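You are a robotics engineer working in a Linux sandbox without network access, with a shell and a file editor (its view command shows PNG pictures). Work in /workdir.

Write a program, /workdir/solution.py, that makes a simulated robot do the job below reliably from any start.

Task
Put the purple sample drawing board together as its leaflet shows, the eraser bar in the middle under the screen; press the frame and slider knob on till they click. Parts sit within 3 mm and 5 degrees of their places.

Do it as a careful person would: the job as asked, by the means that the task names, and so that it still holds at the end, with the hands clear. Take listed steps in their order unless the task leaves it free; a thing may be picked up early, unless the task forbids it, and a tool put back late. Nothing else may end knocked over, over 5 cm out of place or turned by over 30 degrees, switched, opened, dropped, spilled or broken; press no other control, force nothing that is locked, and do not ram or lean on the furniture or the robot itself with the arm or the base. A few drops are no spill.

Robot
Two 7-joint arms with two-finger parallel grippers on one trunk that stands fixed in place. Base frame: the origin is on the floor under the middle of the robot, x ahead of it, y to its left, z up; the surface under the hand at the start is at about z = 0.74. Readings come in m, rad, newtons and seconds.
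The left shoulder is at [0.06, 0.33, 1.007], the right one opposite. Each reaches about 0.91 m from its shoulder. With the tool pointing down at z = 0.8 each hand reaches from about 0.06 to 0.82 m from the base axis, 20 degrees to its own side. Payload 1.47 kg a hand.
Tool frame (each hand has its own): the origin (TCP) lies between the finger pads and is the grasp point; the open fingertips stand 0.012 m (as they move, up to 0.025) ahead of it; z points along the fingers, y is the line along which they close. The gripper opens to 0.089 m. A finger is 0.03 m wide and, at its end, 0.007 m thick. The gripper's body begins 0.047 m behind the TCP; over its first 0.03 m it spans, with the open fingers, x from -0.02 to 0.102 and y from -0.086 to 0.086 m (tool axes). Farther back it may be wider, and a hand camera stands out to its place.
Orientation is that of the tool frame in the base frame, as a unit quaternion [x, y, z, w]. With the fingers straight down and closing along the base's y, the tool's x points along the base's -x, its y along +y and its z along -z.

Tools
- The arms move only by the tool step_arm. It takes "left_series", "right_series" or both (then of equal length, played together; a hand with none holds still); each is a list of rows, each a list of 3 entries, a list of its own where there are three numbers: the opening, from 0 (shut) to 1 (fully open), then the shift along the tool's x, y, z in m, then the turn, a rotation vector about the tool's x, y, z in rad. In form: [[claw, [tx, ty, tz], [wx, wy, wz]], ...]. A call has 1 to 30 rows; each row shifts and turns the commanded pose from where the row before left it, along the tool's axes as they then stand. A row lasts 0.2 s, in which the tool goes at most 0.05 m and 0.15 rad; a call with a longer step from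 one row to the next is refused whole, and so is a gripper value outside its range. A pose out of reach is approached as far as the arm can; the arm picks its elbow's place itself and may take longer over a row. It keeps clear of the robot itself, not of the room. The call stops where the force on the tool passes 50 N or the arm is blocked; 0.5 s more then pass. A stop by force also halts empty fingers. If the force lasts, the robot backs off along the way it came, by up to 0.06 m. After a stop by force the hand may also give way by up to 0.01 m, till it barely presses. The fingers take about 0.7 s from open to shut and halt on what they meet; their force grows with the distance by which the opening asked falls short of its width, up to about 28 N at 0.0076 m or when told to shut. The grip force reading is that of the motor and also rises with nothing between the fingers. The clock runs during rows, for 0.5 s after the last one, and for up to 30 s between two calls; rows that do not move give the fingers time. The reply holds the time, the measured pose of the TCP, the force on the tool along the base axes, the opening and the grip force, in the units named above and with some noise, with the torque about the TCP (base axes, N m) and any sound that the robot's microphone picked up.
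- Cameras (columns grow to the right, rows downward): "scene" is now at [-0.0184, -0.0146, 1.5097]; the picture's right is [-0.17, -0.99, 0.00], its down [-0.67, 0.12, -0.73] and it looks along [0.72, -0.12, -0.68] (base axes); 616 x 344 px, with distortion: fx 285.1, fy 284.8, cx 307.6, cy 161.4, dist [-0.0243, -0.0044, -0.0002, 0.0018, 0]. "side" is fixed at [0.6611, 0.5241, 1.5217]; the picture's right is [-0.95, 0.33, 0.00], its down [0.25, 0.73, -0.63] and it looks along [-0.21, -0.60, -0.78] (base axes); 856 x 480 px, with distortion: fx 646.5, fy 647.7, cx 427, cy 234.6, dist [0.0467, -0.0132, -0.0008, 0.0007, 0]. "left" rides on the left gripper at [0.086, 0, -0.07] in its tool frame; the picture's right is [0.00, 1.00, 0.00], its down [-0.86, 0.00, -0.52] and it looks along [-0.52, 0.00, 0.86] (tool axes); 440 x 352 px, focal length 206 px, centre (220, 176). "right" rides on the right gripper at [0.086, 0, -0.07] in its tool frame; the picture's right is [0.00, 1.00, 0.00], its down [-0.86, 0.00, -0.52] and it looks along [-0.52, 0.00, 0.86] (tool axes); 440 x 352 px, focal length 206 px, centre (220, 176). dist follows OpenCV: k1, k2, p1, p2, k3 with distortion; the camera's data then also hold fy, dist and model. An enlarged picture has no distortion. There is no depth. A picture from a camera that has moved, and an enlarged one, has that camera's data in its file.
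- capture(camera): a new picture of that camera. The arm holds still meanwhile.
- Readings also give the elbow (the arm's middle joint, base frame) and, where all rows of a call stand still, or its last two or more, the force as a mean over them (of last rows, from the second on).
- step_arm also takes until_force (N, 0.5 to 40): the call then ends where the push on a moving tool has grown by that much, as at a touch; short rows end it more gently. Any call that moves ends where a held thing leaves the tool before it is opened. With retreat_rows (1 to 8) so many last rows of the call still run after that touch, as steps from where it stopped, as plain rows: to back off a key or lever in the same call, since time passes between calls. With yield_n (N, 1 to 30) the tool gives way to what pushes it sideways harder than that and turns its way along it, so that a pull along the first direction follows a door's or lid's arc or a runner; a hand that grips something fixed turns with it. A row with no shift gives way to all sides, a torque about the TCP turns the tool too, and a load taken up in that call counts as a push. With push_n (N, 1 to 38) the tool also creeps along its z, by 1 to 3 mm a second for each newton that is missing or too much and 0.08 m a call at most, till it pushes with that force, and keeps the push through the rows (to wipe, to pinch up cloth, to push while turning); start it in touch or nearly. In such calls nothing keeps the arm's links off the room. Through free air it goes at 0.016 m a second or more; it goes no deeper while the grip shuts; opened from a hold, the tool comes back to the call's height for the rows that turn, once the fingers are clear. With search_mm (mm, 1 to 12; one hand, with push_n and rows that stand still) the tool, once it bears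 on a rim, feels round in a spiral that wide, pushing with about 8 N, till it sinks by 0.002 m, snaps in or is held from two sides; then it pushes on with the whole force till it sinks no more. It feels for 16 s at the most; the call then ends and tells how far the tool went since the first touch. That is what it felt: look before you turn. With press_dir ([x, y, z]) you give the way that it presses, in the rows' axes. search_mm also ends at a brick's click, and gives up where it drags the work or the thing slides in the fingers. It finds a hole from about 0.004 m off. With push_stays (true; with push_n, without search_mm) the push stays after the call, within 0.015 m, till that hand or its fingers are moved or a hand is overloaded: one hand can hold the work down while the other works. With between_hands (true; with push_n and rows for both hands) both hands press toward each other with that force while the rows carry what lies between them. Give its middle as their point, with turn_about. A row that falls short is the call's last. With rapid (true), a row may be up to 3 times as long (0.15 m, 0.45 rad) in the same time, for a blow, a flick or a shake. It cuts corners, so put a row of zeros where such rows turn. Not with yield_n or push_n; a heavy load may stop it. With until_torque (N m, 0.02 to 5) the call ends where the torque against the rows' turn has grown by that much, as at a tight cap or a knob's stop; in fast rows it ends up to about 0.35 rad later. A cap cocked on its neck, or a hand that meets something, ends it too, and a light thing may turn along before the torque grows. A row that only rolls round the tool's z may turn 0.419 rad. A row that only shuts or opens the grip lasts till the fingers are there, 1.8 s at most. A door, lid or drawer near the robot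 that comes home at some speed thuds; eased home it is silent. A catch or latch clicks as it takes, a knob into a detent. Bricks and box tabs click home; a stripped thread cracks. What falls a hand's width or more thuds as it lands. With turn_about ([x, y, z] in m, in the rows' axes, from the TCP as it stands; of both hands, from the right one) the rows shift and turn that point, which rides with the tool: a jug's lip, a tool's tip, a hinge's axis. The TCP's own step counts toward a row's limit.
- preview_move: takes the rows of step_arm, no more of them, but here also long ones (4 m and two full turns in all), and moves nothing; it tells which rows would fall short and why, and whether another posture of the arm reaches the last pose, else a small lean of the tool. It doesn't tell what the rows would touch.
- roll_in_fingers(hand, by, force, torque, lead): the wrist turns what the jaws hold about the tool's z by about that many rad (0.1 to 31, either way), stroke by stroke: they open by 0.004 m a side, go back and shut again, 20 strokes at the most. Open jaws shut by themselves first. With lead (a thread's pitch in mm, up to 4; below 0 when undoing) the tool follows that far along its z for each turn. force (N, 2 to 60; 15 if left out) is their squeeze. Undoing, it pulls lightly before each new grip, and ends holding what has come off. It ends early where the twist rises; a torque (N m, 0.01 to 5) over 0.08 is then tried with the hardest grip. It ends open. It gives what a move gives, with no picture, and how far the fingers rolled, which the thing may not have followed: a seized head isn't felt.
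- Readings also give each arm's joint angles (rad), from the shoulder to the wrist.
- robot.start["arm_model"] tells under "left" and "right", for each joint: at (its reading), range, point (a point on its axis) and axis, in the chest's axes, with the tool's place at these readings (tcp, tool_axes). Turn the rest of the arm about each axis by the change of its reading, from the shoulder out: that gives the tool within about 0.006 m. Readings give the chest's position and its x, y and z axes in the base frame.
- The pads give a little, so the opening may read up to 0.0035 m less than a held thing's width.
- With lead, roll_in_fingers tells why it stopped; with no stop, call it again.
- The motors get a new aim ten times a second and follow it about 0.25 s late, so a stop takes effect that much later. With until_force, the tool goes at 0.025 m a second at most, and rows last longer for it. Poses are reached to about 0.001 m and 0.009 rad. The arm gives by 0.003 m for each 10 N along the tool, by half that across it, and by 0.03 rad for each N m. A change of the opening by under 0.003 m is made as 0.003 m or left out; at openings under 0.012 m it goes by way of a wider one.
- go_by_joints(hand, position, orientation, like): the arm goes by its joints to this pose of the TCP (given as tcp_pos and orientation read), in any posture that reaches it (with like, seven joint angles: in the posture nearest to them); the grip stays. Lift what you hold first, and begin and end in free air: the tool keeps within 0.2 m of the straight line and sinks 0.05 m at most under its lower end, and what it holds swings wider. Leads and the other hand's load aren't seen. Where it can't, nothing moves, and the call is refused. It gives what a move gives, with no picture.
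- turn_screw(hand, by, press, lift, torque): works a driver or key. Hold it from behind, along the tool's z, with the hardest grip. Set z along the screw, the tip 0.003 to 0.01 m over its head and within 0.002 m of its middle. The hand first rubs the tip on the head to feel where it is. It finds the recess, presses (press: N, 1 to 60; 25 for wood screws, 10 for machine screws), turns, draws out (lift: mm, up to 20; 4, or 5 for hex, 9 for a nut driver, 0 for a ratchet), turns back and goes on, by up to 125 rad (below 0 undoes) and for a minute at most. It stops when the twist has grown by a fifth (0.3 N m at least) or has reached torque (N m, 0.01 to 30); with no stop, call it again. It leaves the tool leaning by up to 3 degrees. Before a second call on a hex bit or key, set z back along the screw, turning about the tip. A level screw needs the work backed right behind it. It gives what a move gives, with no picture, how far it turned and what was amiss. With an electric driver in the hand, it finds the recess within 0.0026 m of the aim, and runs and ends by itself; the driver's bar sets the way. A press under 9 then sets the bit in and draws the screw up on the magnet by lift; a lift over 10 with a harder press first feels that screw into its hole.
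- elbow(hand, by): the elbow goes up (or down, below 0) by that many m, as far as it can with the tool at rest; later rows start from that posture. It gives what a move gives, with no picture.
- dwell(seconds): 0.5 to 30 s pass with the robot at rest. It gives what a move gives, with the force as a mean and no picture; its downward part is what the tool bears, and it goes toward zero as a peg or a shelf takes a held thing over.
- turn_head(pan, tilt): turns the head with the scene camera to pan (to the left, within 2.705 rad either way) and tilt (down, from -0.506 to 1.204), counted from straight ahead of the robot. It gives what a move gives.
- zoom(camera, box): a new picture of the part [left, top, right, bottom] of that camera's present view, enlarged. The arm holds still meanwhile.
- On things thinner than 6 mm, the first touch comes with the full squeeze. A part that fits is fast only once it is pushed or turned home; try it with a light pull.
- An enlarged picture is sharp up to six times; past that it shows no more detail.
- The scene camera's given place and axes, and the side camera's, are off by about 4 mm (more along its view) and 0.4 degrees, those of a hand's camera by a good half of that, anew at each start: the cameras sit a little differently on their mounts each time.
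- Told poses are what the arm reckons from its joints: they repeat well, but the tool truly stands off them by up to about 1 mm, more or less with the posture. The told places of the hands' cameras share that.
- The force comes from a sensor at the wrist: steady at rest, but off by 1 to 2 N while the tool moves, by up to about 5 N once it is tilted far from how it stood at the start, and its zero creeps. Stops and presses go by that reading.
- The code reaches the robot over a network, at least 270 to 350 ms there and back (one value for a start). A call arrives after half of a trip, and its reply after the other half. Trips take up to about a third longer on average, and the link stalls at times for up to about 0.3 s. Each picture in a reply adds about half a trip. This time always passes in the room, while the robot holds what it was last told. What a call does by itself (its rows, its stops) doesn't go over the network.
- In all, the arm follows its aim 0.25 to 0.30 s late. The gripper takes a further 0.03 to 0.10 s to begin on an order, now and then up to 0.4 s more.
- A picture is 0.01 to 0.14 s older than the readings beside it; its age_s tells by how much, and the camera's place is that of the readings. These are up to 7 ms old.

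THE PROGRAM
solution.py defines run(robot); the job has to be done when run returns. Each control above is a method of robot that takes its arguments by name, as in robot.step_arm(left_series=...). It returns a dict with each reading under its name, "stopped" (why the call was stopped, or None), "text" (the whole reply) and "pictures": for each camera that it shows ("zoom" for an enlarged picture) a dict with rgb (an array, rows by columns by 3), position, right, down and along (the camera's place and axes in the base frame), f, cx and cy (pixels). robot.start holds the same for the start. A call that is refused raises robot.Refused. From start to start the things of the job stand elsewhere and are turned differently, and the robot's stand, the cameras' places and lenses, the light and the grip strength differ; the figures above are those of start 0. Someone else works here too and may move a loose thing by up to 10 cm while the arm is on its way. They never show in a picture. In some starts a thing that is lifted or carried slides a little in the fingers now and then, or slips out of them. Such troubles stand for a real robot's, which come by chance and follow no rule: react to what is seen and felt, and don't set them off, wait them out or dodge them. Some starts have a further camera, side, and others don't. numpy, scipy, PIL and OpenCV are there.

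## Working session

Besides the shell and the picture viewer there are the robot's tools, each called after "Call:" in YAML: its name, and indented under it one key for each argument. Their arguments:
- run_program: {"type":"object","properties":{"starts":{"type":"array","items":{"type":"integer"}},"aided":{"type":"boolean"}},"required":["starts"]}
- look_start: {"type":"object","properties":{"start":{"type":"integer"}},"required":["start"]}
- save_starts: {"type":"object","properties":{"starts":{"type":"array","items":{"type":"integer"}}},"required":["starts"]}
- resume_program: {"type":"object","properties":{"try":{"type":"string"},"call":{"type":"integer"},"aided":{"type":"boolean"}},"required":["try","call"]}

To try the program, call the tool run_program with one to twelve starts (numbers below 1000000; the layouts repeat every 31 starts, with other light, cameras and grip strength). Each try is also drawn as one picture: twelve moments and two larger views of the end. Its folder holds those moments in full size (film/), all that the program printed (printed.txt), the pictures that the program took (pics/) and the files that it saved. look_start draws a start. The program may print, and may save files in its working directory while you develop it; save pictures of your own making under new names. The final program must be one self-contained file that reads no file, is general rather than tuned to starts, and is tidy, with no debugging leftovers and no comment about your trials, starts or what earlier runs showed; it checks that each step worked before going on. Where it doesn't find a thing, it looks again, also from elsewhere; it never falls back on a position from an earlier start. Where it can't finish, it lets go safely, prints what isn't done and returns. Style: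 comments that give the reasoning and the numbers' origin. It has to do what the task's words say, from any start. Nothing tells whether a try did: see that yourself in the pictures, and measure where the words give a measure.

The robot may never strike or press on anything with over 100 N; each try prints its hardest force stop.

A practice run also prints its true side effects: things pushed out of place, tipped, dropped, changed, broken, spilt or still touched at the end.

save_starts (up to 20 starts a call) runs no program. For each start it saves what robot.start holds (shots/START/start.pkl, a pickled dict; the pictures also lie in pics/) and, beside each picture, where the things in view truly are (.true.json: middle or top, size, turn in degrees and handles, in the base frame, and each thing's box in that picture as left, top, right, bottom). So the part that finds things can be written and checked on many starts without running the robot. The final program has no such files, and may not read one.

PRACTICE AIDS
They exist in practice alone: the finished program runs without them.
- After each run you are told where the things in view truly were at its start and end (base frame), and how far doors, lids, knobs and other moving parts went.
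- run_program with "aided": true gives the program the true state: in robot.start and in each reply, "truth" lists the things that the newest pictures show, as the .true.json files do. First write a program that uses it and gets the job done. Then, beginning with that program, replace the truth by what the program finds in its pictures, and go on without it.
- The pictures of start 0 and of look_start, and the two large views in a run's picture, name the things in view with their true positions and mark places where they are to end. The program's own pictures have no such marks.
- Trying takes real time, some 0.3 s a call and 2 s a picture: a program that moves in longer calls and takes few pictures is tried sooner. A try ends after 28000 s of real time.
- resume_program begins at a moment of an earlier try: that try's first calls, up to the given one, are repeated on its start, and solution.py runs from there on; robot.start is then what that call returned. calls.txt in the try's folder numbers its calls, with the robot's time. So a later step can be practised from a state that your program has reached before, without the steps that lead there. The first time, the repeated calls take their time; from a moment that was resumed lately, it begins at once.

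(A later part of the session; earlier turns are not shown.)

```bash
cd /workdir; cat src/f_*.py src/g_*.py
```

```text
# ---------------------------------------------------------------------------------------------
# The table: where the parts are, and how high things stand
# ---------------------------------------------------------------------------------------------

class Relief:
    """The height above the table of whatever stands there, in cells of 1 mm."""

    CORNER = np.array([0.1, -0.8])
    SHAPE = (1600, 1100)  # rows along y, columns along x

    def __init__(self, heights=None):
        self.heights = np.zeros(self.SHAPE, np.float32) if heights is None else heights

    def fill(self, points, height):
        cells = np.round((points[:, :2] - self.CORNER) / MM * 16).astype(np.int32)
        cv2.fillPoly(self.heights, [cells], float(height), shift=4)

    def add(self, points):
        self.fill(points[ConvexHull(points[:, :2]).vertices], points[:, 2].max() - TABLE)

    def widened(self, margin):
        return Relief(grown(self.heights, margin / MM))

    def clearance(self, points):
        """How far each point is above what stands under it."""
        column, row = np.moveaxis(((points[..., :2] - self.CORNER) / MM + 0.5).astype(int), -1, 0)
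        under = self.heights[np.clip(row, 0, self.SHAPE[0] - 1), np.clip(column, 0, self.SHAPE[1] - 1)]
        return points[..., 2] - TABLE - under

    def headroom(self, poses, points):
        """The least clearance of a body, given by its points, at each of the poses."""
        return np.concatenate([
            self.clearance(points @ some[:, :3, :3].transpose(0, 2, 1) + some[:, None, :3, 3]).min(1)
            for some in np.array_split(np.asarray(poses).reshape(-1, 4, 4), 1 + len(poses) // 500)])

    def hides(self, points, eye):
        rays = (eye - points) / length(eye - points)[:, None]
        steps = np.arange(1, 50, 1.5)[:, None, None] * MM
        return (self.clearance(points + steps * rays) < -0.5 * MM).any(0)


RAIL_HEIGHT, REST_HEIGHT = 16 * MM, 20 * MM  # the wooden rest's rails, and the stops on them
STRANGER_HEIGHT = 55 * MM  # anything else; the sign letters beside the job are 50 mm tall
LEAFLET_SLOPE = 1.5  # the leaflets lean back by about 35 degrees


def stitched(pictures, grey):
    """One view from enlarged pictures that were taken from the same place."""
    tiles = [View.of(picture, grey) for picture in pictures]
    f = tiles[0].f
    low = np.min([-t.centre * f / t.f for t in tiles], 0)
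    high = np.max([(t.size - 1 - t.centre) * f / t.f for t in tiles], 0)
    rgb = np.ones((*(high - low).astype(int)[::-1], 3), np.float32)
    for t in tiles:
        to_whole = np.column_stack([np.eye(2) * f / t.f, -t.centre * f / t.f - low])
        cv2.warpAffine(t.rgb, to_whole, rgb.shape[1::-1], rgb, borderMode=cv2.BORDER_TRANSPARENT)
    return View(rgb, tiles[0].camera, f, -low)


def expanse(view, colour, least, longest=np.inf):
    """The mask of the large things of a colour: over least squared, and no longer than longest."""
    spots = cv2.morphologyEx(view.mask(colour).view(np.uint8), cv2.MORPH_CLOSE, disc(2))
    mask = np.zeros_like(spots)
    for contour in cv2.findContours(spots, cv2.RETR_EXTERNAL, cv2.CHAIN_APPROX_SIMPLE)[0]:
        hull = cv2.convexHull(contour)
        if cv2.contourArea(hull) > 100:
            flat = np.float32([view.on_level(uv, TABLE)[:2] for uv in hull[:, 0]])
            if cv2.contourArea(flat) > least ** 2 and max(cv2.minAreaRect(flat)[1]) < longest:
                cv2.fillConvexPoly(mask, hull, 1)
    return mask.view(bool)


class Overview:
    """A wide view of the table, with the leaflets (which show parts, too) and the rest in it."""

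    def __init__(self, view):
        self.view = view
        self.leaflets = expanse(view, "white", 0.11)  # the screen is 83 mm squared
        self.rest = expanse(view, "wood", 0.1, 0.29) & ~self.leaflets  # 124 by 230 mm

    def sightings(self, part, relief):
        """(likeness, pose) for every spot that could be the part, the best first."""
        view, found = self.view, []
        for spot in blobs(view, part.colour):
            column, row = np.clip(spot[np.argmax(spot[:, 1])].astype(int), 0, view.size - 1)
            point = view.on_level(centroid(spot), TABLE)
            if self.leaflets[row, column] or not 0.2 < point[0] < 0.95 or not plausible(view, part, spot, point):
                continue
            floor = TABLE + max(RAIL_HEIGHT * self.rest[row, column], -relief.clearance(point))
            best = 0, None
            # With more turns to choose from any spot looks more like the part: hence the handicaps.
            for tilts, handicap in [((0,), 0), (LEANING, 0.04), (FALLEN, 0.1)][:1 if part is CASE else 3]:
                for shape, T in match_shape(part, [view], [spot], attitudes(part, tilts), floor)[:2]:
                    if shape > 0.55 and best[0] < 0.85 - handicap:
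                        fit = Fit(part, T, [view], spread(3, 1, 1 + handicap * 100, 8), 6 * MM)
                        best = max(best, ((shape + fit.score) / 2 - handicap, fit.T), key=lambda b: b[0])
            if best[0] > 0.5:
                found.append(best)
        return sorted(found, key=lambda f: -f[0])


class Table:
    def __init__(self):
        self.poses = {}  # where each thing was last seen
        self.seated = []
        self.rest = Relief()
        self.strangers = Relief()

    def place_case(self, T):
        """What sits in the case goes with it."""
        for part in self.seated:
            self.poses[part] = T @ inverse(self.poses[CASE]) @ self.poses[part]
        self.poses[CASE] = T

    def middle(self, part):
        return carry(self.poses[part], part.middle)

    def parts_relief(self, without=None):
        without, relief = np.ravel(without), Relief()
        if CASE not in without and CASE in self.poses:
            relief.add(carry(self.poses[CASE], CASE.corners))
            for outline, floor in HOLLOWS:
                relief.fill(carry(self.poses[CASE], at_height(outline, 0) * MM), floor * MM)
        solids = [carry(T, solid) for part, T in self.poses.items() if part not in (CASE, *without)
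                  for solid in part.solids]
        on_top = Relief()
        for solid in sorted(solids, key=lambda s: s[:, 2].max()):
            on_top.add(solid)
        return Relief(np.maximum(relief.heights, on_top.heights))

    def relief(self, without=None, rest=REST_HEIGHT):
        return Relief(np.maximum.reduce([self.parts_relief(without).heights, self.strangers.heights,
                                         np.minimum(self.rest.heights, np.float32(rest))]))

    def map_the_rest(self, overview):
        """Gives a height to all that is neither table nor part.

        The view is laid flat on the table. That stretches each thing away from the camera, which
        errs on the safe side.
        """
        view = overview.view
        _, saturation, value = cv2.split(view.hsv)
        parts = np.any([view.cover(part.solids, T) for part, T in self.poses.items()], axis=0)
        explained = grown(parts, 7) | grown(overview.rest | overview.leaflets, 3)
        strange = ((saturation > 0.25) | (value > 1.3) | (value < 0.4)) & (explained == 0)
        x, y = np.meshgrid(*[np.arange(n) * MM + c for n, c in zip(Relief.SHAPE[::-1], Relief.CORNER)])
        uv = view.project(np.dstack([x, y, np.full_like(x, TABLE)]))
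        on_table = view.shows(uv) & (x > 0.25)  # the table's front edge is at about x = 0.22
        rest, strange, leaflets = [cv2.morphologyEx(sample(mask.view(np.uint8), uv) * on_table, cv2.MORPH_OPEN, disc(2))
                                   for mask in (overview.rest, strange, overview.leaflets)]
        behind_foot = np.cumsum(np.maximum.accumulate(leaflets, axis=1), axis=1) * MM
        self.rest = Relief(np.float32(rest * REST_HEIGHT))
        self.strangers = Relief(np.float32(np.maximum(grown(strange, 3) * STRANGER_HEIGHT,
                                                      np.minimum(LEAFLET_SLOPE * behind_foot, 0.3))))


# ---------------------------------------------------------------------------------------------
# Where each part belongs, and how to take it there
# ---------------------------------------------------------------------------------------------

class Seat:
    """A part's place in the case (mm).

    entry: how far above it the part meets the rim. stuck: a part that stops higher above it than
    this has not gone in. drop: from how far above it the part may be let go, because the fingers
    don't fit into its hollow.
    """

    def __init__(self, position, entry, stuck, yaw=0.0, drop=0.0):
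        self.T = pose(np.array(position) * MM, yaw=yaw)
        self.entry, self.stuck, self.drop = entry * MM, stuck * MM, drop * MM


SEATS = {ERASER: Seat((0, -13, 5.2), 14.8, 6),
         SCREEN: Seat((0, 8, 12), 8, 6.8, drop=6),
         STAMPS[0]: Seat((-96, 33, 13), 7, 4.8),
         STAMPS[1]: Seat((-96, -1, 13), 7, 4.8),
         STAMPS[2]: Seat((-96, -36, 13), 7, 4.8),
         FRAME: Seat((0, 8, 12.8), 7.2, 5.5),
         KNOB: Seat((0, -52, 21.7), 7.5, 5),
         STYLUS: Seat((96, -1, 20), 5.5, 4.6, yaw=np.pi / 2, drop=3.6)}
PEG = np.array([0, -39, 20]) * MM  # the part of the eraser bar that takes the knob


class Hold:
    """All the grips on one spot of a part: poses of the tool in the part's frame, with costs.

    The pads close on width, may reach down to the height lowest and bear up to the height top
    (mm). Pitching or rolling the tool lengthens the arm's reach but leaves less of the pads on the
    part. best: how far ahead of the pads' middle the spot should be; ahead, the camera sees more.
    """

    def __init__(self, spot, width, lowest, top, yaws, best=0, cost=0.0, rolls=(0,)):
        self.width, self.opening = width * MM, (width + 9) * MM
        self.skin = skin(gripper(self.width, self.opening))
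        self.release_skin = skin(gripper(self.width, self.width + 4 * MM))
        grips, costs = [], []
        for pitch, roll, ahead in itertools.product(PITCHES, np.array(rolls) * DEG, (-11, -6, 0, 7)):
            rise = (PAD + ahead * np.sign(pitch)) * abs(np.sin(pitch))
            depth = top - lowest - rise
            for yaw in yaws if depth > max(1.5, 0.35 * (top - lowest)) else ():
                R = pointing_down(yaw * DEG, pitch) @ turn([roll, 0, 0])
                point = np.r_[spot, lowest + rise - 0.2 * width * abs(roll)] * MM
                grips.append(pose(point - R @ (ahead * MM, 0, tip_reach(self.width)), R))
                costs.append(cost + abs(pitch) / (30 * DEG) + abs(roll) / (2 * DEG)
                             + 1.5 * rise / depth + abs(ahead - best) / 16)
        self.grips, self.costs = np.array(grips), np.array(costs)


class Push:
    """Tool poses in which the fingertips, gap apart, bear on a part's top, evenly about its middle."""

    def __init__(self, gap, top, yaws):
        self.opening, self.skin = gap, skin(gripper(gap))
        grips, costs = [], []
        for pitch, yaw in itertools.product(PITCHES, yaws):
            R = pointing_down(yaw * DEG, pitch)
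            lowest = (-PAD * MM * np.sign(pitch), 0, tip_reach(gap))
            grips.append(pose(UP * top * MM - R @ lowest, R))
            costs.append(abs(pitch) / (30 * DEG) + 0.5 * bool(pitch))
        self.grips, self.costs = np.array(grips), np.array(costs)


class Lift:
    """Grips across the handle of a part that has fallen over and lies at pose T.

    The handle is taken at the pads' rear corner, which is the lowest once the hand has pitched
    forward to stand the part up.
    """

    def __init__(self, T, handle, width):
        self.width, self.opening = width * MM, (width + 9) * MM
        self.skin = skin(gripper(self.width, self.opening))
        axis = np.arctan2(T[1, 2], T[0, 2])
        yaws = np.arange(0, 360, 15 if tilt_of(T) > 165 * DEG else 180) * DEG + axis
        turns = [pointing_down(yaw, pitch * DEG) for yaw in yaws for pitch in (-10, -5, 0, 10, 20, 30)]
        spots = [(x * MM, 0, tip_reach(self.width) - 3.5 * MM) for x in (-9.5, 9.5)]
        grips = [pose(carry(T, np.array(handle) * MM) - R @ spots[int(R[:, 0] @ T[:3, 2] < -0.3)], R) for R in turns]
        self.grips, self.costs = inverse(T) @ np.array(grips), np.zeros(len(grips))


PITCHES = np.arange(-24, 41, 8) * DEG
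ALL_ROUND, ALONG_X, ALONG_Y = range(0, 360, 15), (0, 180), (90, 270)
HOLDS = {
    # The bar between flat pads can't turn; the peg serves where the bar can't be got at.
    ERASER: [Hold((0, y), 12, 1.3, 5.6, ALONG_Y, cost=abs(y) / 50) for y in (-15, 0, 15)]
    + [Hold((0, -39), 10.6, 7.5, 16, ALL_ROUND, cost=1.5), Hold((0, -39), 7, 17, 23, ALL_ROUND, cost=4)],
    # Only the screen's upper part is taken, so that the rest is in the recess when it is let go.
    SCREEN: [Hold((0, 0), 58, 2.8, 7, ALONG_X, rolls=(0, -1.5, 1.5, -3, 3, -4, 4))]
    + [Hold((x, 0), 58, 2.8, 7, ALONG_X, cost=6) for x in (-40, 40)],
    FRAME: [Hold((x, y), 22, 9, 14.5, ALONG_X, cost=abs(x) / 30) for x in (-26, 0, 26) for y in (-36, 36)]
    + [Hold((x, 0), 21, 9, 14.5, ALONG_Y, cost=2) for x in (-65.5, 65.5)],
    KNOB: [Hold((0, 0), 21, 3, 11.5, ALL_ROUND, best=7), Hold((0, 0), 21, 7.5, 11.5, ALL_ROUND, best=7, cost=2)],
    STYLUS: [Hold((3, 0), 11, -2.8, 0, ALONG_X)],
    **dict.fromkeys(STAMPS, [Hold((0, 0), 12.4, 10.5, 21, ALL_ROUND, best=7)])}

# Half-open fingers splay under a push, so they are used shut or wide open. Wide open they bear
# on the frame's two long walls if they stand at a slant to it.
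PUSHES = {FRAME: [Push(FULLY_OPEN, 16, [a + b for a in ALONG_X for b in (-45, -35, -25, 25, 35, 45)])],
          KNOB: [Push(0, 14.8, ALL_ROUND)]}
HANDLES = {ERASER: ((0, -39, 13), 10.6), KNOB: ((0, 0, 6.5), 21), **dict.fromkeys(STAMPS, ((0, 0, 16.5), 12.4))}

Plan = collections.namedtuple("Plan", "cost arm hold grip target staged")
STAGING_COST = 3.5  # a second carry is one more chance to slip: it has to save a poor grip


class Planner:
    """Chooses the arm and the grip, and a stop on the table if no one grip serves both ends."""

    def __init__(self, table, arms, part, holds=HOLDS):
        self.table, self.arms, self.part, self.holds = table, arms, part, holds[part]
        self.choices = [(hold, grip) for hold in self.holds for grip in hold.grips]
        self.grip_costs = (np.concatenate([hold.costs for hold in self.holds])
                           + 0.3 * np.array([[arm.parked] for arm in arms]))
        relief = table.relief(without=part)
        self.close, self.roomy = relief.widened(1.5 * MM), relief.widened(6 * MM)

    def costs(self, poses, close, drop=0.0, releasing=False):
        """By pose of the part, arm and grip: the cost of having the hand there."""
        costs = []
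        for hold in self.holds:
            tools = np.asarray(poses)[:, None] @ hold.grips
            strain = np.stack([arm.strain(tools) for arm in self.arms], 1)
            reached = np.isfinite(strain).any(1)
            points = hold.release_skin if releasing else hold.skin
            crowding = np.full(reached.shape, np.inf)
            if reached.any():
                crowding[reached] = np.where(close.headroom(tools[reached], points) + drop < 0.2 * MM, np.inf,
                                             np.clip(-self.roomy.headroom(tools[reached], points) / (5 * MM), 0, 2))
            costs.append(strain + crowding[:, None])
        return np.concatenate(costs, -1)

    def free_spots(self, seat):
        """Places on the bare table that both hands reach, those with the least detour first."""
        room = cv2.distanceTransform((self.roomy.heights == 0).view(np.uint8), cv2.DIST_L2, 3) * MM
        spots = np.array([(x, y, TABLE) for x in np.arange(0.36, 0.62, 0.03) for y in np.arange(-0.15, 0.16, 0.03)])
        column, row = ((spots[:, :2] - Relief.CORNER) / MM).astype(int).T
        lack = np.maximum(self.part.radius + 30 * MM - room[row, column], 0)
        far = np.maximum(np.max([length(spots - arm.shoulder) for arm in self.arms], 0) - 0.66, 0)
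        detour = length(spots - self.table.middle(self.part)) + length(spots - seat[:3, 3])
        return spots[np.argsort(detour + 5 * far + 30 * lack)]

    def cheapest(self, costs, targets, staged=False):
        target, arm, choice = np.unravel_index(np.argmin(costs), costs.shape)
        return Plan(costs.min(), self.arms[arm], *self.choices[choice], targets[target], staged)

    def in_place(self):
        """The cheapest Plan for getting at the part where it is."""
        poses = [self.table.poses[self.part]]
        return self.cheapest(self.costs(poses, self.close) + self.grip_costs, poses)

    def taking(self, shunned):
        """By arm and grip: the cost of taking the part. shunned: tool poses at which that failed."""
        T, relief = self.table.poses[self.part], self.close
        if self.table.rest.clearance(np.r_[T[:2, 3], TABLE]) < 0:
            # The rest is known only as a block, so it counts no higher than what lies on it.
            lowest = carry(T, self.part.corners)[:, 2].min() - TABLE
            relief = self.table.relief(self.part, rest=max(lowest - 1.5 * MM, 0)).widened(1.5 * MM)
        costs = self.costs([T], relief)[0] + self.grip_costs
        for failed in shunned:
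            costs += 3 * np.array([length(offset(T @ grip, failed) * (1, 1, 1, 0.03, 0.03, 0.03)) < 0.02
                                   for _, grip in self.choices])
        return costs

    def plan(self, seat, shunned=()):
        """The cheapest Plan for bringing the part to the pose seat."""
        part, taking = self.part, self.taking(shunned)
        seats = part.twins(seat)
        seating = self.costs(seats, self.close, SEATS[part].drop, releasing=True)
        plans = [self.cheapest(taking + seating, seats)]
        if plans[0].cost > STAGING_COST:
            spot = self.free_spots(seat)[0]
            stops = np.array([part.resting(pose(spot, yaw=yaw), TABLE) for yaw in np.arange(12) * 30 * DEG])
            stopping = self.costs(stops, self.close)
            onward = (stopping + seating.min(0) + self.grip_costs).min((1, 2), keepdims=True)
            plans.append(self.cheapest(taking + stopping + onward + STAGING_COST, stops, staged=True))
        return min(plans, key=lambda plan: plan.cost)

    def righting(self, shunned):
        """The Plan that leaves a fallen part as nearly upright as can be, for it to tip back by itself.

        The hand pitches outward by 56 degrees, where the wrist still clears the table. A part that
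        points the wrong way for this is only put down in a better direction.
        """
        taking, plans = self.taking(shunned), []
        for spot in self.free_spots(self.table.poses[self.part])[:40:4]:
            for arm, costs in zip(self.arms, taking):
                for (hold, grip), cost in zip(self.choices, costs):
                    for swing, pitch in ((0, 56), (90, 0)) if np.isfinite(cost) else ():
                        R = pointing_down(arm.heading(spot) + swing * DEG, pitch * DEG) @ grip[:3, :3].T
                        stop = self.part.resting(pose(spot, R), TABLE)
                        if self.roomy.headroom([stop @ grip], hold.skin) > -2 * MM:
                            total = cost + arm.strain(stop @ grip) + tilt_of(stop) / (8 * DEG)
                            plans.append(Plan(total, arm, hold, grip, stop, True))
        return min(plans, key=lambda plan: plan.cost, default=Plan(np.inf, *[None] * 5))
```

```bash
cd /workdir; cat src/h_*.py
```

```text
# ---------------------------------------------------------------------------------------------
# The job
# ---------------------------------------------------------------------------------------------

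TRIES = 6  # for each part
FLAT_ON_TABLE = np.array([1, 1, 0.1, 0.02, 0.02, 1])  # narrows a spread for what stands on the table


def rolled_upright(T):
    """The stylus looks the same however it is rolled, so take its y as level."""
    y = np.cross(UP, T[:3, 0])
    y /= length(y)
    return pose(T[:3, 3], np.column_stack([T[:3, 0], y, np.cross(T[:3, 0], y)]))


def best_of(fits):
    """A pose that hides most of the part is easy to fit, so the number of edges found counts too."""
    most = max(fit.count * fit.score for fit in fits)
    return max(fits, key=lambda fit: fit.score * min(fit.count * fit.score / (0.8 * most + 1), 1))


class Job:
    def __init__(self, robot):
        self.link = Link(robot)
        self.arms = [Arm(self.link, side) for side in ("left", "right")]
        self.table = Table()
        self.head_error = np.zeros(3)  # what puts the head camera's places on those of the hands
        self.shunned = []  # tool poses at which a grip failed
        self.mistaken = []  # places where a close look showed no part
        self.clicked = set()
        self.load = None  # (part, its pose in the tool frame) while one is held
        self.case_measured = False

    # -- getting about

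    def handiest(self, point):
        return min(self.arms, key=lambda arm: length(arm.shoulder - point) + 0.1 * arm.parked)

    def travel(self, arm, goal):
        """Goes up, across and down, clear of all that is known, to the goal or as low over it as is safe."""
        for other in self.arms:
            if other is not arm and not other.parked:
                self.park(other)
        body, margin, carried = skin(gripper(max(arm.gap, arm.opening))), 20 * MM, None
        if self.load:
            carried, held = self.load
            body, margin = np.vstack([body, carry(held, carried.hull_points)]), 10 * MM
        relief = self.table.relief(without=carried).widened(10 * MM)
        way = np.array([arm.aim] + arm.route(arm.aim, goal, stride=0.01))
        safe = way[:, 2, 3] + margin - relief.headroom(way, body)
        corners = [shifted(T, UP * max(safe.max() - T[2, 3], 0)) for T in (arm.aim, goal)]
        end = shifted(goal, UP * max(safe[-1] - goal[2, 3], 0))
        if corners[0][2, 3] > arm.aim[2, 3] + MM:
            arm.rise(corners[0][2, 3] - arm.aim[2, 3])
        if corners[1][2, 3] > end[2, 3] + MM:
            arm.go(corners[1], within=4 * MM)
        arm.go(end)

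    def park(self, arm):
        """Beside its shoulder a hand is clear of the other arm and of the head camera's view."""
        place = np.array([0.33, 0.56 * arm.sign, 0.98])
        if arm.aim[2, 3] < 0.86:
            arm.rise(0.87 - arm.aim[2, 3])
        arm.go(pose(place, pointing_down(arm.heading(place) - 0.6 * arm.sign)), within=0.01)
        arm.parked = True

    def views_of(self, arm, point, size, swings):
        views = []
        for swing in swings:
            self.travel(arm, arm.viewpoint(point, swing * DEG, max(0.19, 0.85 * size)))
            views.append(arm.look(point, size))
        return views

    # -- finding things

    def overview(self):
        """The table as the head camera sees it, in four enlarged pictures."""
        for arm in self.arms:
            if not arm.parked:
                self.park(arm)
        self.link("turn_head", pan=0, tilt=0.9)
        whole = self.link("capture", camera="scene")["pictures"]["scene"]
        uv = View.of(whole).project([(x, y, TABLE) for x in (0.3, 0.95) for y in (-0.56, 0.54)])
        columns, rows = np.linspace(uv.min(0), uv.max(0), 3).T
        tiles = [self.link("zoom", camera="scene", box=[columns[i] - 3, rows[k] - 3, columns[i + 1] + 3, rows[k + 1] + 3])
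                 ["pictures"]["zoom"] for i in (0, 1) for k in (0, 1)]
        view = stitched(tiles, table_grey(whole))
        view.camera = shifted(view.camera, self.head_error)
        return Overview(view)

    def survey(self):
        """Finds the case, the loose parts and all else on the table anew."""
        overview, table = self.overview(), self.table
        found = overview.sightings(CASE, Relief())
        if not found:
            raise Trouble("the case is not to be seen")
        seen, known = found[0][1], table.poses.get(CASE)
        if known is None or length(seen[:2, 3] - known[:2, 3]) > 5 * MM or abs(np.sin(yaw_of(seen) - yaw_of(known))) > 0.04:
            if known is not None and np.cos(yaw_of(seen) - yaw_of(known)) < 0:
                seen = seen @ pose(yaw=np.pi)  # from afar its two ends look alike
            table.place_case(seen)
            self.case_measured = False
        self.sight_parts(overview)
        if not self.case_measured:
            self.measure_case(self.handiest(seen[:3, 3]))
            shift = (table.poses[CASE] - seen)[:3, 3] * (1, 1, 0)
            self.head_error += shift
            overview.view.camera = shifted(overview.view.camera, shift)
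            self.sight_parts(overview)

    def sight_parts(self, overview):
        table = self.table
        loose = [part for part in PARTS if part not in table.seated]
        for part in loose:
            table.poses.pop(part, None)
        relief = table.parts_relief()
        for part in loose:
            self.sight(part, overview, relief)
        table.map_the_rest(overview)

    def sight(self, part, overview, relief):
        found = [(likeness - 0.3 * sum(length(T[:2, 3] - p[:2]) < 0.02 for p in self.mistaken), T)
                 for likeness, T in overview.sightings(part, relief)]
        likeness, T = max(found, key=lambda f: f[0], default=(0, None))
        if likeness > 0.2:
            self.table.poses[part] = T

    def search(self, part):
        """Looks over the table with the hands, from both sides, for a part that the head can't see."""
        places = [self.table.middle(CASE)] + [np.array([x, y, TABLE]) for y in (0.2, -0.2) for x in (0.7, 0.45)]
        for place, swing in itertools.product(places, (-75, 75)):
            view, = self.views_of(self.handiest(place), place, 0.33, [swing])
            self.sight(part, Overview(view), self.table.parts_relief())
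            if part in self.table.poses:
                return
        raise Trouble("it is not to be seen")

    def measure_case(self, arm):
        """Three views from round the case show where it is, and how the camera sits on the hand."""
        table, first = self.table, arm.mount is None
        self.case_measured = False
        views = self.views_of(arm, table.middle(CASE), 0.28, (50 * arm.sign, 0, -50 * arm.sign))
        spots = [blob_near(view, CASE, table.middle(CASE)) for view in views]
        if any(spot is None for spot in spots):
            raise Trouble("the case is not where it was")
        relief = table.parts_relief(without=CASE).widened(2 * MM)
        turns = [table.poses[CASE][:3, :3] @ turn(UP * a) for a in (0, np.pi)]
        fit = max((Fit(CASE, pose(np.r_[T[:2, 3], TABLE], yaw=yaw_of(T)), views, spread(5, 1, 1, 3) * FLAT_ON_TABLE,
                       7 * MM, relief, calibrate=first)
                   for _, T in match_shape(CASE, views, spots, turns, TABLE)), key=lambda fit: fit.score)
        if fit.score < 0.65:
            raise Trouble("the case is not where it was")
        if first:
            arm.mount = fit.mount
        table.place_case(fit.T)
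        self.case_measured = True

    def refit_case(self, views, relief):
        """The case as these views show it: a part in them then shares the camera's errors.

        The case is light, so a finger or a part that rubs on it may have pushed it along.
        """
        relief, best = relief.widened(2 * MM), None
        for across, yaw, reach in (0.8, 0.25, 2), (3, 1.5, 6), (6, 3, 12):
            fit = Fit(CASE, self.table.poses[CASE], views, spread(across, 4, 2, yaw) * FLAT_ON_TABLE, reach * MM, relief)
            best = fit if best is None or fit.score > best.score + 0.05 else best
            if best.score > 0.88:
                break
        if best.score < 0.6:
            self.case_measured = False
            raise Trouble("the case is not where it was")
        self.table.place_case(best.T)
        for view, sway in zip(views, best.sways):
            view.camera, view.sway = shifted(view.camera, sway), 0.1 * MM

    def seat(self, part):
        """Where the part belongs. The knob belongs on the eraser's peg, wherever that has slid."""
        case = self.table.poses[CASE]
        seat = SEATS[part].T.copy()
        if part is KNOB:
            seat[:2, 3] = carry(inverse(case) @ self.table.poses[ERASER], PEG)[:2]
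        return case @ seat

    def near_seat(self, part):
        return length(self.table.middle(part) - carry(self.seat(part), part.middle)) < 20 * MM

    def misplacement(self, part):
        """How far the part is from its seat: (aside, above), both at its worst corner."""
        T = self.table.poses[part]
        corners = part.corners * ((0, 0, 1) if part.turns == ROUND else (1, 0, 0) if part is STYLUS else 1)
        errors = min((carry(T, corners) - carry(seat, corners) for seat in part.twins(self.seat(part))),
                     key=lambda e: length(e).max())
        note(f"aside {length(errors[:, :2]).max() / MM:.2f} above {errors[:, 2].max() / MM:.2f}")
        return length(errors[:, :2]).max(), errors[:, 2].max()

    def locate(self, arm, part):
        """Measures the part, however it lies, in two views from near by."""
        table, point = self.table, self.table.middle(part)
        if arm.mount is None:
            self.measure_case(arm)
        at_home = part in table.seated or self.near_seat(part)
        swings = sorted((-35, 35), key=lambda s: abs(s * DEG - arm.twist(yaw_of(arm.aim), arm.aim[:3, 3])))
        views = self.views_of(arm, point, max(2 * part.radius + 45 * MM, 0.13 * at_home), swings)
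        if at_home:
            self.refit_case(views, table.parts_relief(without=CASE))
        guesses = [table.poses[part]]
        if at_home:
            seat = min(part.twins(self.seat(part)), key=lambda T: length(offset(T, guesses[0])[3:]))
            slides = range(-40, 41, 4) if part is ERASER and SCREEN in table.seated else [0]
            guesses += [seat @ pose((x * MM, 0, 0)) for x in slides]
        relief = table.parts_relief(without=part).widened(1 * MM)
        fits = [Fit(part, T, views, spread(2, 2, 3, 3), 3 * MM, relief) for T in guesses]
        spots = [blob_near(view, part, point) for view in views]
        for tilts in ((0, *LEANING), FALLEN) if all(spot is not None for spot in spots) else ():
            for _, T in match_shape(part, views, spots, attitudes(part, tilts), point[2] - part.middle[2])[:6]:
                fits.append(Fit(part, T, views, spread(3, 4, 10, 8), 4 * MM, relief))
            if best_of(fits).score > 0.85:
                break
        fit = best_of(fits)
        if fit.score < 0.55 or fit.count < 60:
            self.mistaken.append(point)
            raise Trouble("it is not where it seemed to be")
        table.poses[part] = rolled_upright(fit.T) if part is STYLUS else fit.T

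        # That a thing stands level, or on the table, is known better than it can be seen.
        if tilt_of(table.poses[part]) < 15 * DEG:
            level = pose(table.middle(part), yaw=yaw_of(table.poses[part])) @ pose(-part.middle)
            standing = part.resting(level, TABLE)
            T, up = (standing, 0.15) if abs(level[2, 3] - standing[2, 3]) < 2.5 * MM else (level, 1.5)
            upright = Fit(part, T, views, spread(1.5, up, 0.02, 1.5), 2 * MM, relief)
            if upright.score > fit.score - (0.15 if part.radius < 25 * MM else 0.05):
                table.poses[part] = upright.T

    # -- handling them

    def grasp(self, part, plan):
        arm, hold, table = plan.arm, plan.hold, self.table
        if not np.isfinite(plan.cost):
            raise Trouble("no grip reaches it")
        if arm.mount is None:
            self.measure_case(arm)
        self.travel(arm, shifted(table.poses[part] @ plan.grip, UP * 20 * MM))
        # It may have been moved meanwhile, and this posture has its own small errors.
        view = arm.look(table.middle(part), 2 * part.radius + 15 * MM)
        fit = Fit(part, table.poses[part], [view], spread(1, 0.3, 0.2, 1), 3 * MM, table.parts_relief(part).widened(1 * MM))
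        if fit.score < 0.5:
            raise Trouble("it is no longer where it was")
        table.poses[part] = fit.T
        grip = fit.T @ plan.grip
        self.shunned.append(grip)
        arm.opening = hold.opening
        arm.go(shifted(grip, UP * (arm.aim[2, 3] - grip[2, 3])), within=0.9 * MM)
        touched = arm.lower(arm.aim[2, 3] - grip[2, 3])
        if touched and arm.tool[2, 3] > grip[2, 3] + 1.2 * MM:
            raise Trouble("the fingers met something on the way down")
        arm.go(shifted(grip, UP * 0.7 * MM * touched), within=0.8 * MM)
        arm.open_to(0)
        if not -3.5 * MM < arm.gap - hold.width < 2 * MM:  # the pads give by up to 3.5 mm
            raise Trouble("the fingers did not close on it")
        self.shunned.pop()
        # Closing has brought the part to the middle between the pads.
        self.load = part, shifted(inverse(arm.tool) @ fit.T, (0, (inverse(grip) @ arm.tool)[1, 3], 0))
        self.look_at_load(arm)

    def look_at_load(self, arm):
        part, held = self.load
        return arm.look(carry(arm.tool @ held, part.middle), max(2 * part.radius + 10 * MM, 0.11))

    def refit_load(self, arm, view):
        """Measures the held part. It is mostly as it was taken, but it may have slid down or swung."""
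        part, held = self.load
        T, axes = arm.tool @ held, turn(UP * lean_and_yaw(arm.tool)[1])
        firm = Fit(part, T, [view], np.r_[0.3 * MM, 0.5 * MM, 0.3 * MM, 0.4 * DEG, 0.4 * DEG, 1 * DEG], 1.5 * MM, axes=axes)
        slid = [Fit(part, shifted(T, -UP * down * MM), [view], np.r_[0.7 * MM, 0.5 * MM, 2 * MM, 1.5 * DEG, 4 * DEG, 2 * DEG],
                    3 * MM, axes=axes) for down in (0, 3.5, 7)]
        fit = max(slid, key=lambda fit: fit.score)
        fit = firm if firm.score > fit.score - 0.08 else fit
        if fit.score < 0.45:
            raise Trouble("it is not in the fingers as it was")
        self.load = part, inverse(arm.tool) @ fit.T
        view.in_front += [(fit.T, faces) for faces in part.faces]
        return fit.T

    def align(self, arm, twin, height):
        """Brings the held part straight over its seat, by pictures that show it and the case."""
        part = self.load[0]
        for _ in range(3):
            view = self.look_at_load(arm)
            T = self.refit_load(arm, view)
            self.refit_case([view], self.table.parts_relief(without=(CASE, part)))
            goal = shifted(self.seat(part) @ twin, UP * height)
            error = carry(T, part.corners) - carry(goal, part.corners)
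            note(f"align: {length(error[:, :2]).max() / MM:.2f} {abs(error[:, 2]).max() / MM:.2f}")
            goal = goal @ inverse(self.load[1])
            if length(error).max() < 2.5 * MM:
                break
            arm.go(shifted(goal, UP * max(arm.aim[2, 3] - goal[2, 3], 0)))
            if arm.aim[2, 3] - goal[2, 3] > 0.5 * MM and arm.lower(arm.aim[2, 3] - goal[2, 3], gently=2 * MM):
                raise Trouble("it met something over its place")
        arm.settle(goal, carry(self.load[1], part.corners))

    def insert(self, part, plan):
        arm, seat = plan.arm, SEATS[part]
        twin = inverse(self.seat(part)) @ plan.target
        twin[:3, 3] = 0
        self.travel(arm, shifted(plan.target, UP * (seat.entry + 10 * MM)) @ inverse(self.load[1]))

        def missing():
            return (arm.tool @ self.load[1] - self.seat(part))[2, 3]

        for attempt in range(4):
            self.align(arm, twin, seat.entry + 2 * MM)
            arm.lower(missing() + 0.5 * MM, gently=1)
            note(f"down: missing {missing() / MM:.1f}")
            if missing() > seat.stuck and attempt:
                inward = -turn(UP * arm.heading(arm.aim[:3, 3]))[:, 0]
                way = arm.aim[:3, :3].T @ (0.47 * inward - UP)
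                arm.play([arm.aim], push_n=8, search_mm=3, press_dir=(way / length(way)).tolist())
                note(f"searched: missing {missing() / MM:.1f}")
            if missing() < seat.stuck:
                break
            arm.rise(seat.entry + 3 * MM - missing())
        else:
            raise Trouble("it does not go in")
        self.let_go(arm)
        self.table.poses[part] = self.seat(part) @ twin

    def let_go(self, arm):
        part, held = self.load
        self.table.poses[part], self.load = arm.tool @ held, None
        arm.rise(0.7 * MM)  # fingers that bear on the case would drag it along as they open
        arm.open_to(arm.gap + 5 * MM)
        arm.rise(25 * MM)
        arm.open_to(FULLY_OPEN)

    def set_down(self, arm, target):
        tool = target @ inverse(self.load[1])
        self.travel(arm, shifted(tool, UP * 10 * MM))
        arm.lower(arm.aim[2, 3] - tool[2, 3] + 1.5 * MM, gently=10 * MM)
        self.let_go(arm)

    def press_home(self, part):
        plan = Planner(self.table, self.arms, part, PUSHES).in_place()
        if not np.isfinite(plan.cost):
            raise Trouble("the fingertips can't get at it")
        arm, tool = plan.arm, plan.target @ plan.grip
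        self.travel(arm, shifted(tool, UP * 20 * MM))
        arm.open_to(plan.hold.opening)
        arm.go(shifted(tool, UP * 6 * MM))
        if arm.press(10 * MM):
            self.clicked.add(part)
        arm.rise(20 * MM)
        arm.open_to(FULLY_OPEN)

    def centre_slider(self):
        """The eraser bar runs lightly, so it may have left the middle. The knob slides it back."""
        table = self.table
        for _ in range(4):
            case = table.poses[CASE]
            away = case[:3, 0] * (inverse(case) @ table.poses[KNOB])[0, 3]
            table.poses[ERASER] = shifted(self.seat(ERASER), away)
            note(f"slider {length(away) / MM:.1f}")
            if length(away) < 1.3 * MM:  # the bar's play adds up to 1.2 mm at its middle
                return
            plan = Planner(table, self.arms, KNOB).in_place()
            self.grasp(KNOB, plan)
            plan.arm.play(plan.arm.route(plan.arm.aim, shifted(plan.arm.aim, -away), stride=3 * MM), until_force=10)
            self.let_go(plan.arm)
            table.poses[ERASER] = self.seat(ERASER)
            self.locate(plan.arm, KNOB)
        raise Trouble("the slider does not stay in the middle")

    def install(self, part):
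        table = self.table
        if part not in table.poses:
            self.search(part)
        if part is KNOB and part not in self.clicked:
            self.locate(self.handiest(table.middle(ERASER)), ERASER)
        arm = self.handiest(table.middle(part))
        for _ in range(6):
            self.locate(arm, part)
            aside, above = self.misplacement(part)
            clicks = self.link.clicks
            if part in PUSHES and part not in self.clicked and aside < 2.5 * MM and above < 4 * MM:
                self.press_home(part)
                continue
            if aside < 2 * MM and above < 1.5 * MM:
                table.seated.append(part)
                return
            if part in HANDLES and tilt_of(table.poses[part]) > 50 * DEG:
                lift = {part: [Lift(table.poses[part], *HANDLES[part])]}
                plan = Planner(table, self.arms, part, lift).righting(self.shunned)
            else:
                plan = Planner(table, self.arms, part).plan(self.seat(part), self.shunned)
            self.grasp(part, plan)
            arm = plan.arm
            arm.rise(15 * MM)
            if plan.staged:
                self.set_down(arm, plan.target)
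            else:
                self.insert(part, plan)
                if self.link.clicks > clicks:
                    self.clicked.add(part)
        raise Trouble("it does not sit")

    def inspect(self):
        """A last look at the parts that the later steps could have disturbed."""
        table = self.table
        for part in (*STAMPS, KNOB):
            table.seated.remove(part)
            self.locate(self.handiest(table.middle(part)), part)
            if part is not KNOB and max(self.misplacement(part)) > 2.5 * MM:
                raise Trouble(f"the {part.name} has left its place")
            table.seated.append(part)
        self.centre_slider()

    def recover(self):
        """Puts down what is still held, and leaves both hands open and off the table."""
        for arm in self.arms:
            if arm.parked:
                continue
            arm.aim = arm.tool
            if self.load and arm.gap > 3 * MM and self.load[0] in self.clicked:
                self.let_go(arm)
            elif self.load and arm.gap > 3 * MM:
                part, held = self.load
                spot = Planner(self.table, self.arms, part).free_spots(arm.tool)[0]
                stops = np.array([part.resting(pose(spot, turn(UP * yaw * DEG) @ (arm.tool @ held)[:3, :3]), TABLE)
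                                  for yaw in (0, -30, 30, -60, 60, -90, 90)])
                self.set_down(arm, stops[np.argmin(arm.strain(stops @ inverse(held)) + 0.1 * np.arange(7))])
            elif self.load:
                self.table.poses.pop(self.load[0])
            self.load = None
            if arm.opening < FULLY_OPEN:
                arm.open_to(max(arm.opening, arm.gap + 5 * MM))
                arm.rise(30 * MM)
                arm.open_to(FULLY_OPEN)

    def do(self):
        """Works through the leaflet. Returns whether all is done and has been inspected."""
        failures, surveyed = collections.Counter(), False
        while max(failures.values(), default=0) < TRIES:
            part = next((part for part in PARTS if part not in self.table.seated), None)
            try:
                if not surveyed:
                    self.recover()
                    self.survey()
                    surveyed = True
                if part is None:
                    self.inspect()
                    return True
                self.install(part)
            except Trouble as trouble:
                print(f"{part.name if part else 'last look'}: {trouble}")
                failures[part] += 1
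                surveyed = False
        return False

    def withdraw(self):
        try:
            self.recover()
        except Trouble:  # there is no way to a free spot, so it is put down where it is
            for arm in self.arms:
                if self.load and not arm.parked:
                    arm.aim = arm.tool
                    arm.lower(arm.aim[2, 3] - TABLE)
                    self.let_go(arm)
        for arm in self.arms:
            if not arm.parked:
                self.park(arm)


def run(robot):
    job = Job(robot)
    done = job.do()
    try:
        job.withdraw()
    except Trouble as trouble:
        print(f"The hands could not be withdrawn: {trouble}")
    undone = [part.name for part in PARTS if part not in job.table.seated]
    print("The drawing board is put together." if done else f"Not done: {', '.join(undone) or 'centring the slider'}.")
```

```bash
cd /workdir; cat src/z_dev.py summ.py dev_resume.py; ls runs | tail; ls runs/020_start0 runs/020_start0/held
```

```text
# ------------------------------------ development hooks (not in the final program)
import os, pickle, time, traceback
np.set_printoptions(suppress=True, precision=2, linewidth=170)
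_LOG = open("log.txt", "a", buffering=1)
_S = dict(calls=0, pics=0, job=None, fits=[], t=time.time())
def note(*a):
    print(f"[{_S['calls']}]", *a, file=_LOG)
_call = Link.__call__
def _logged(self, control, **k):
    r = _call(self, control, **k); _S['calls'] += 1
    opts = {a: b for a, b in k.items() if 'series' not in a and a not in ('box', 'press_dir')}
    if control == 'step_arm' and (opts or r['stopped'] or 'heard' in r):
        h = 'left' if 'left_series' in k else 'right'
        extra = [l for l in r['text'].split('\n') if not l.startswith(('left_', 'right_', 'chest', 'head', 'clock', 'left joints', 'right joints'))]
        note('   ', h[0], opts, 'F', r[h + '_contact_force'], 'gap', r[h + '_finger_gap'], 'z', r[h + '_tcp_pos'][2], ' | '.join(extra).replace('; the commanded pose is now the measured one', '').replace('the force on the tool changed by as much as was asked', 'touch')[:360])
    return r
Link.__call__ = _logged
_look = Arm.look
def _look2(self, point, size):
    v = _look(self, point, size); v.n = _S['calls']; return v
Arm.look = _look2
_fit = Fit.__init__
def _fit2(self, part, guess, views, unsure, reach, relief=None, **k):
    _fit(self, part, guess, views, unsure, reach, relief, **k)
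    if hasattr(views[0], 'n'): _S['fits'].append((self, part, guess, views, relief))
Fit.__init__ = _fit2
def _flush():
    groups = {}
    for f in _S['fits']: groups.setdefault((f[3][0].n, f[1].name), []).append(f)
    _S['fits'] = []
    os.makedirs('ov', exist_ok=True)
    for (n, name), fs in groups.items():
        fit = best_of([f[0] for f in fs]); fit, part, guess, views, relief = next(f for f in fs if f[0] is fit)
        d = offset(fit.T, fs[0][2])
        note(f'    fit {n} {name}', np.array([f[0].score for f in fs]), fit.count, 'd', np.r_[d[:3] / MM, d[3:] / DEG], 'z', round((fit.T[2, 3] - TABLE) / MM, 1), 'tilt', round(tilt_of(fit.T) / DEG, 1))
        for v in views:
            im = np.clip(v.rgb * 140, 0, 255).astype(np.uint8)[..., ::-1].copy()
            cam = v.camera @ fit.mount
            keep = v.in_front
            if part is not CASE: v.in_front = keep[:8]
            P, uv, N, t = edge_points(part, fit.T, v, cam, relief); v.in_front = keep
            if len(P):
                e, ok = nearest_edges(v, uv, N, 2.5, v.tint(part.colour), t)
                for p, o in zip(uv, ok & (abs(e) < 1.1)): cv2.circle(im, tuple(np.round(p * 16).astype(int)), 10, (0, 255, 0) if o else (0, 0, 255), -1, shift=4)
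            cv2.imwrite(f'ov/{v.n:03d}_{name.split()[0]}.jpg', im)
def _wrap(cls, name, show=None):
    f = getattr(cls, name)
    def g(self, *a, **k):
        if show is None: note(name, *[getattr(x, 'name', getattr(x, 'side', '')) for x in a], f"t={_S['job'].link.readings['clock']:.0f}" if _S['job'] else '')
        try:
            r = f(self, *a, **k)
            if show: show(self, r, *a)
            return r
        except Trouble as t:
            if not hasattr(t, 'told'): t.told = 1; note('TROUBLE', name, t)
            raise
        finally: _flush()
    setattr(cls, name, g)
for _n in ('survey', 'measure_case', 'locate', 'grasp', 'insert', 'set_down', 'install', 'recover', 'press_home', 'search', 'inspect'):
    if hasattr(Job, _n): _wrap(Job, _n)
_wrap(Job, 'refit_case', lambda s, r, *a: None)
def _plan(s, p, *a):
    if p.arm is None: return note("  plan none")
    note(f"  plan {p.arm.side} hold {s.holds.index(p.hold)} pitch {np.degrees(np.arcsin(p.grip[2, 0])):.0f} roll {np.degrees(np.arcsin(p.grip[2, 1])):.0f} cost {p.cost:.1f} staged {p.staged} tilt after {tilt_of(p.target) / DEG:.0f}")
for _n in ('plan', 'in_place', 'righting'): _wrap(Planner, _n, _plan)
_wrap(Arm, 'go', lambda s, r, goal, *a: note('    go miss', np.r_[offset(s.tool, goal)[:3] / MM, offset(s.tool, goal)[3:] / DEG]) if os.environ.get('GO') else None)
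def _sight(s, r, ov):
    note('  sighted', {p.name[:3]: tuple(int(x) for x in s.table.middle(p) * 1e3 - (0, 0, 740)) + (int(tilt_of(T) / DEG),) for p, T in s.table.poses.items()})
    cv2.imwrite(f"ov/{_S['calls']:03d}_survey.jpg", np.clip(ov.view.rgb * 140, 0, 255).astype(np.uint8)[..., ::-1])
_wrap(Job, 'sight_parts', _sight)
_lal = Job.look_at_load
def _lal2(self, arm):
    v = _lal(self, arm); os.makedirs('held', exist_ok=True)
    pickle.dump(dict(part=self.load[0].name, held=self.load[1], tool=arm.tool, rgb=v.rgb.astype(np.float16), camera=v.camera, f=v.f, centre=v.centre,
                     in_front=v.in_front, gap=arm.gap, poses={p.name: T for p, T in self.table.poses.items()}), open(f'held/{v.n:03d}.pkl', 'wb'))
    return v
Job.look_at_load = _lal2
_init = Job.__init__
def _init2(self, robot):
    _init(self, robot); _S['job'] = self; os.makedirs('ov', exist_ok=True)
Job.__init__ = _init2
_run = run
def run(robot):
    try: _run(robot)
    except Exception: note(traceback.format_exc()); raise
    finally: note('mounts', [None if a.mount is None else offset(a.mount, np.eye(4)) * 1e3 for a in _S['job'].arms], 'real', round(time.time() - _S['t']))
import sys,re,glob
for d in sys.argv[1:]:
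    L=open(d+'/log.txt').read().split('\n'); o=d.split('/')[-1]+':'
    for l in L:
        m=re.match(r'\[(\d+)\] +(.*)',l)
        if not m:
            if l.strip(): o+='\n   !'+l[:150]
            continue
        n,t=m.groups()
        if t.startswith('install'): o+=f"\n  [{n}]{t.split()[1][:6]}"
        elif t.startswith('plan'): w=t.split(); o+=' plan none' if w[1]=='none' else f" {w[1][0]}h{w[3]}p{w[5]}r{w[7]}c{w[9]}{'>' if w[11]=='True' else ''}".replace('r0c','c').replace('r-0c','c')
        elif t.startswith('down'): o+=' v'+t.split()[-1]
        elif t.startswith('searched'): o+=' S'+t.split()[-1]
        elif t.startswith('aside'): w=t.split(); o+=f" ({float(w[1]):.1f},{float(w[3]):.1f})" if float(w[1])<20 else ''
        elif t.startswith('TROUBLE'): o+=f" [{n}]!{t[8:].split(';')[0].replace('stopped in row','row').replace('the held thing left the tool','SLIP')[:70]}"
        elif 'heard' in t: o+=' *'+t.split('heard: ')[1][:12]+'@'+re.search(r'F \[.*?, .*?, (.*?)\]',t)[1]
        elif t.startswith(('slider','search ','inspect')): o+=' '+t.split(' t=')[0]
        elif t.startswith('mounts'): o+=f"\n  calls {n} real {t.split()[-1]}"
    print(o)

def resumed_job(robot, seated, open_first=True):
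    pics = {c: robot.capture(camera=c)["pictures"][c] for c in ("left", "right")}
    robot.start["pictures"] = pics
    job = Job(robot)
    for arm in job.arms:
        arm.opening = FULLY_OPEN
    job.survey()
    for p in PARTS[:seated]:
        job.table.poses[p] = job.seat(p); job.table.seated.append(p)
    return job
def tell(r):
    note("TEXT", " | ".join(l for l in r['text'].split('\n') if not l.startswith(('left_', 'right_', 'chest', 'head', 'clock', 'left joints', 'right joints'))))
013_start2
014_start2
015_start2
016_start2
017_start2
018_start2
019_start2
020_start0
020_start12
020_start25
runs/020_start0:
calls.txt
film
film.png
held
log.txt
ov
pics
printed.txt
solution.py

runs/020_start0/held:
038.pkl
042.pkl
045.pkl
069.pkl
074.pkl
077.pkl
109.pkl
114.pkl
117.pkl
142.pkl
147.pkl
150.pkl
152.pkl
174.pkl
179.pkl
182.pkl
208.pkl
212.pkl
215.pkl
261.pkl
265.pkl
268.pkl
316.pkl
321.pkl
324.pkl
```

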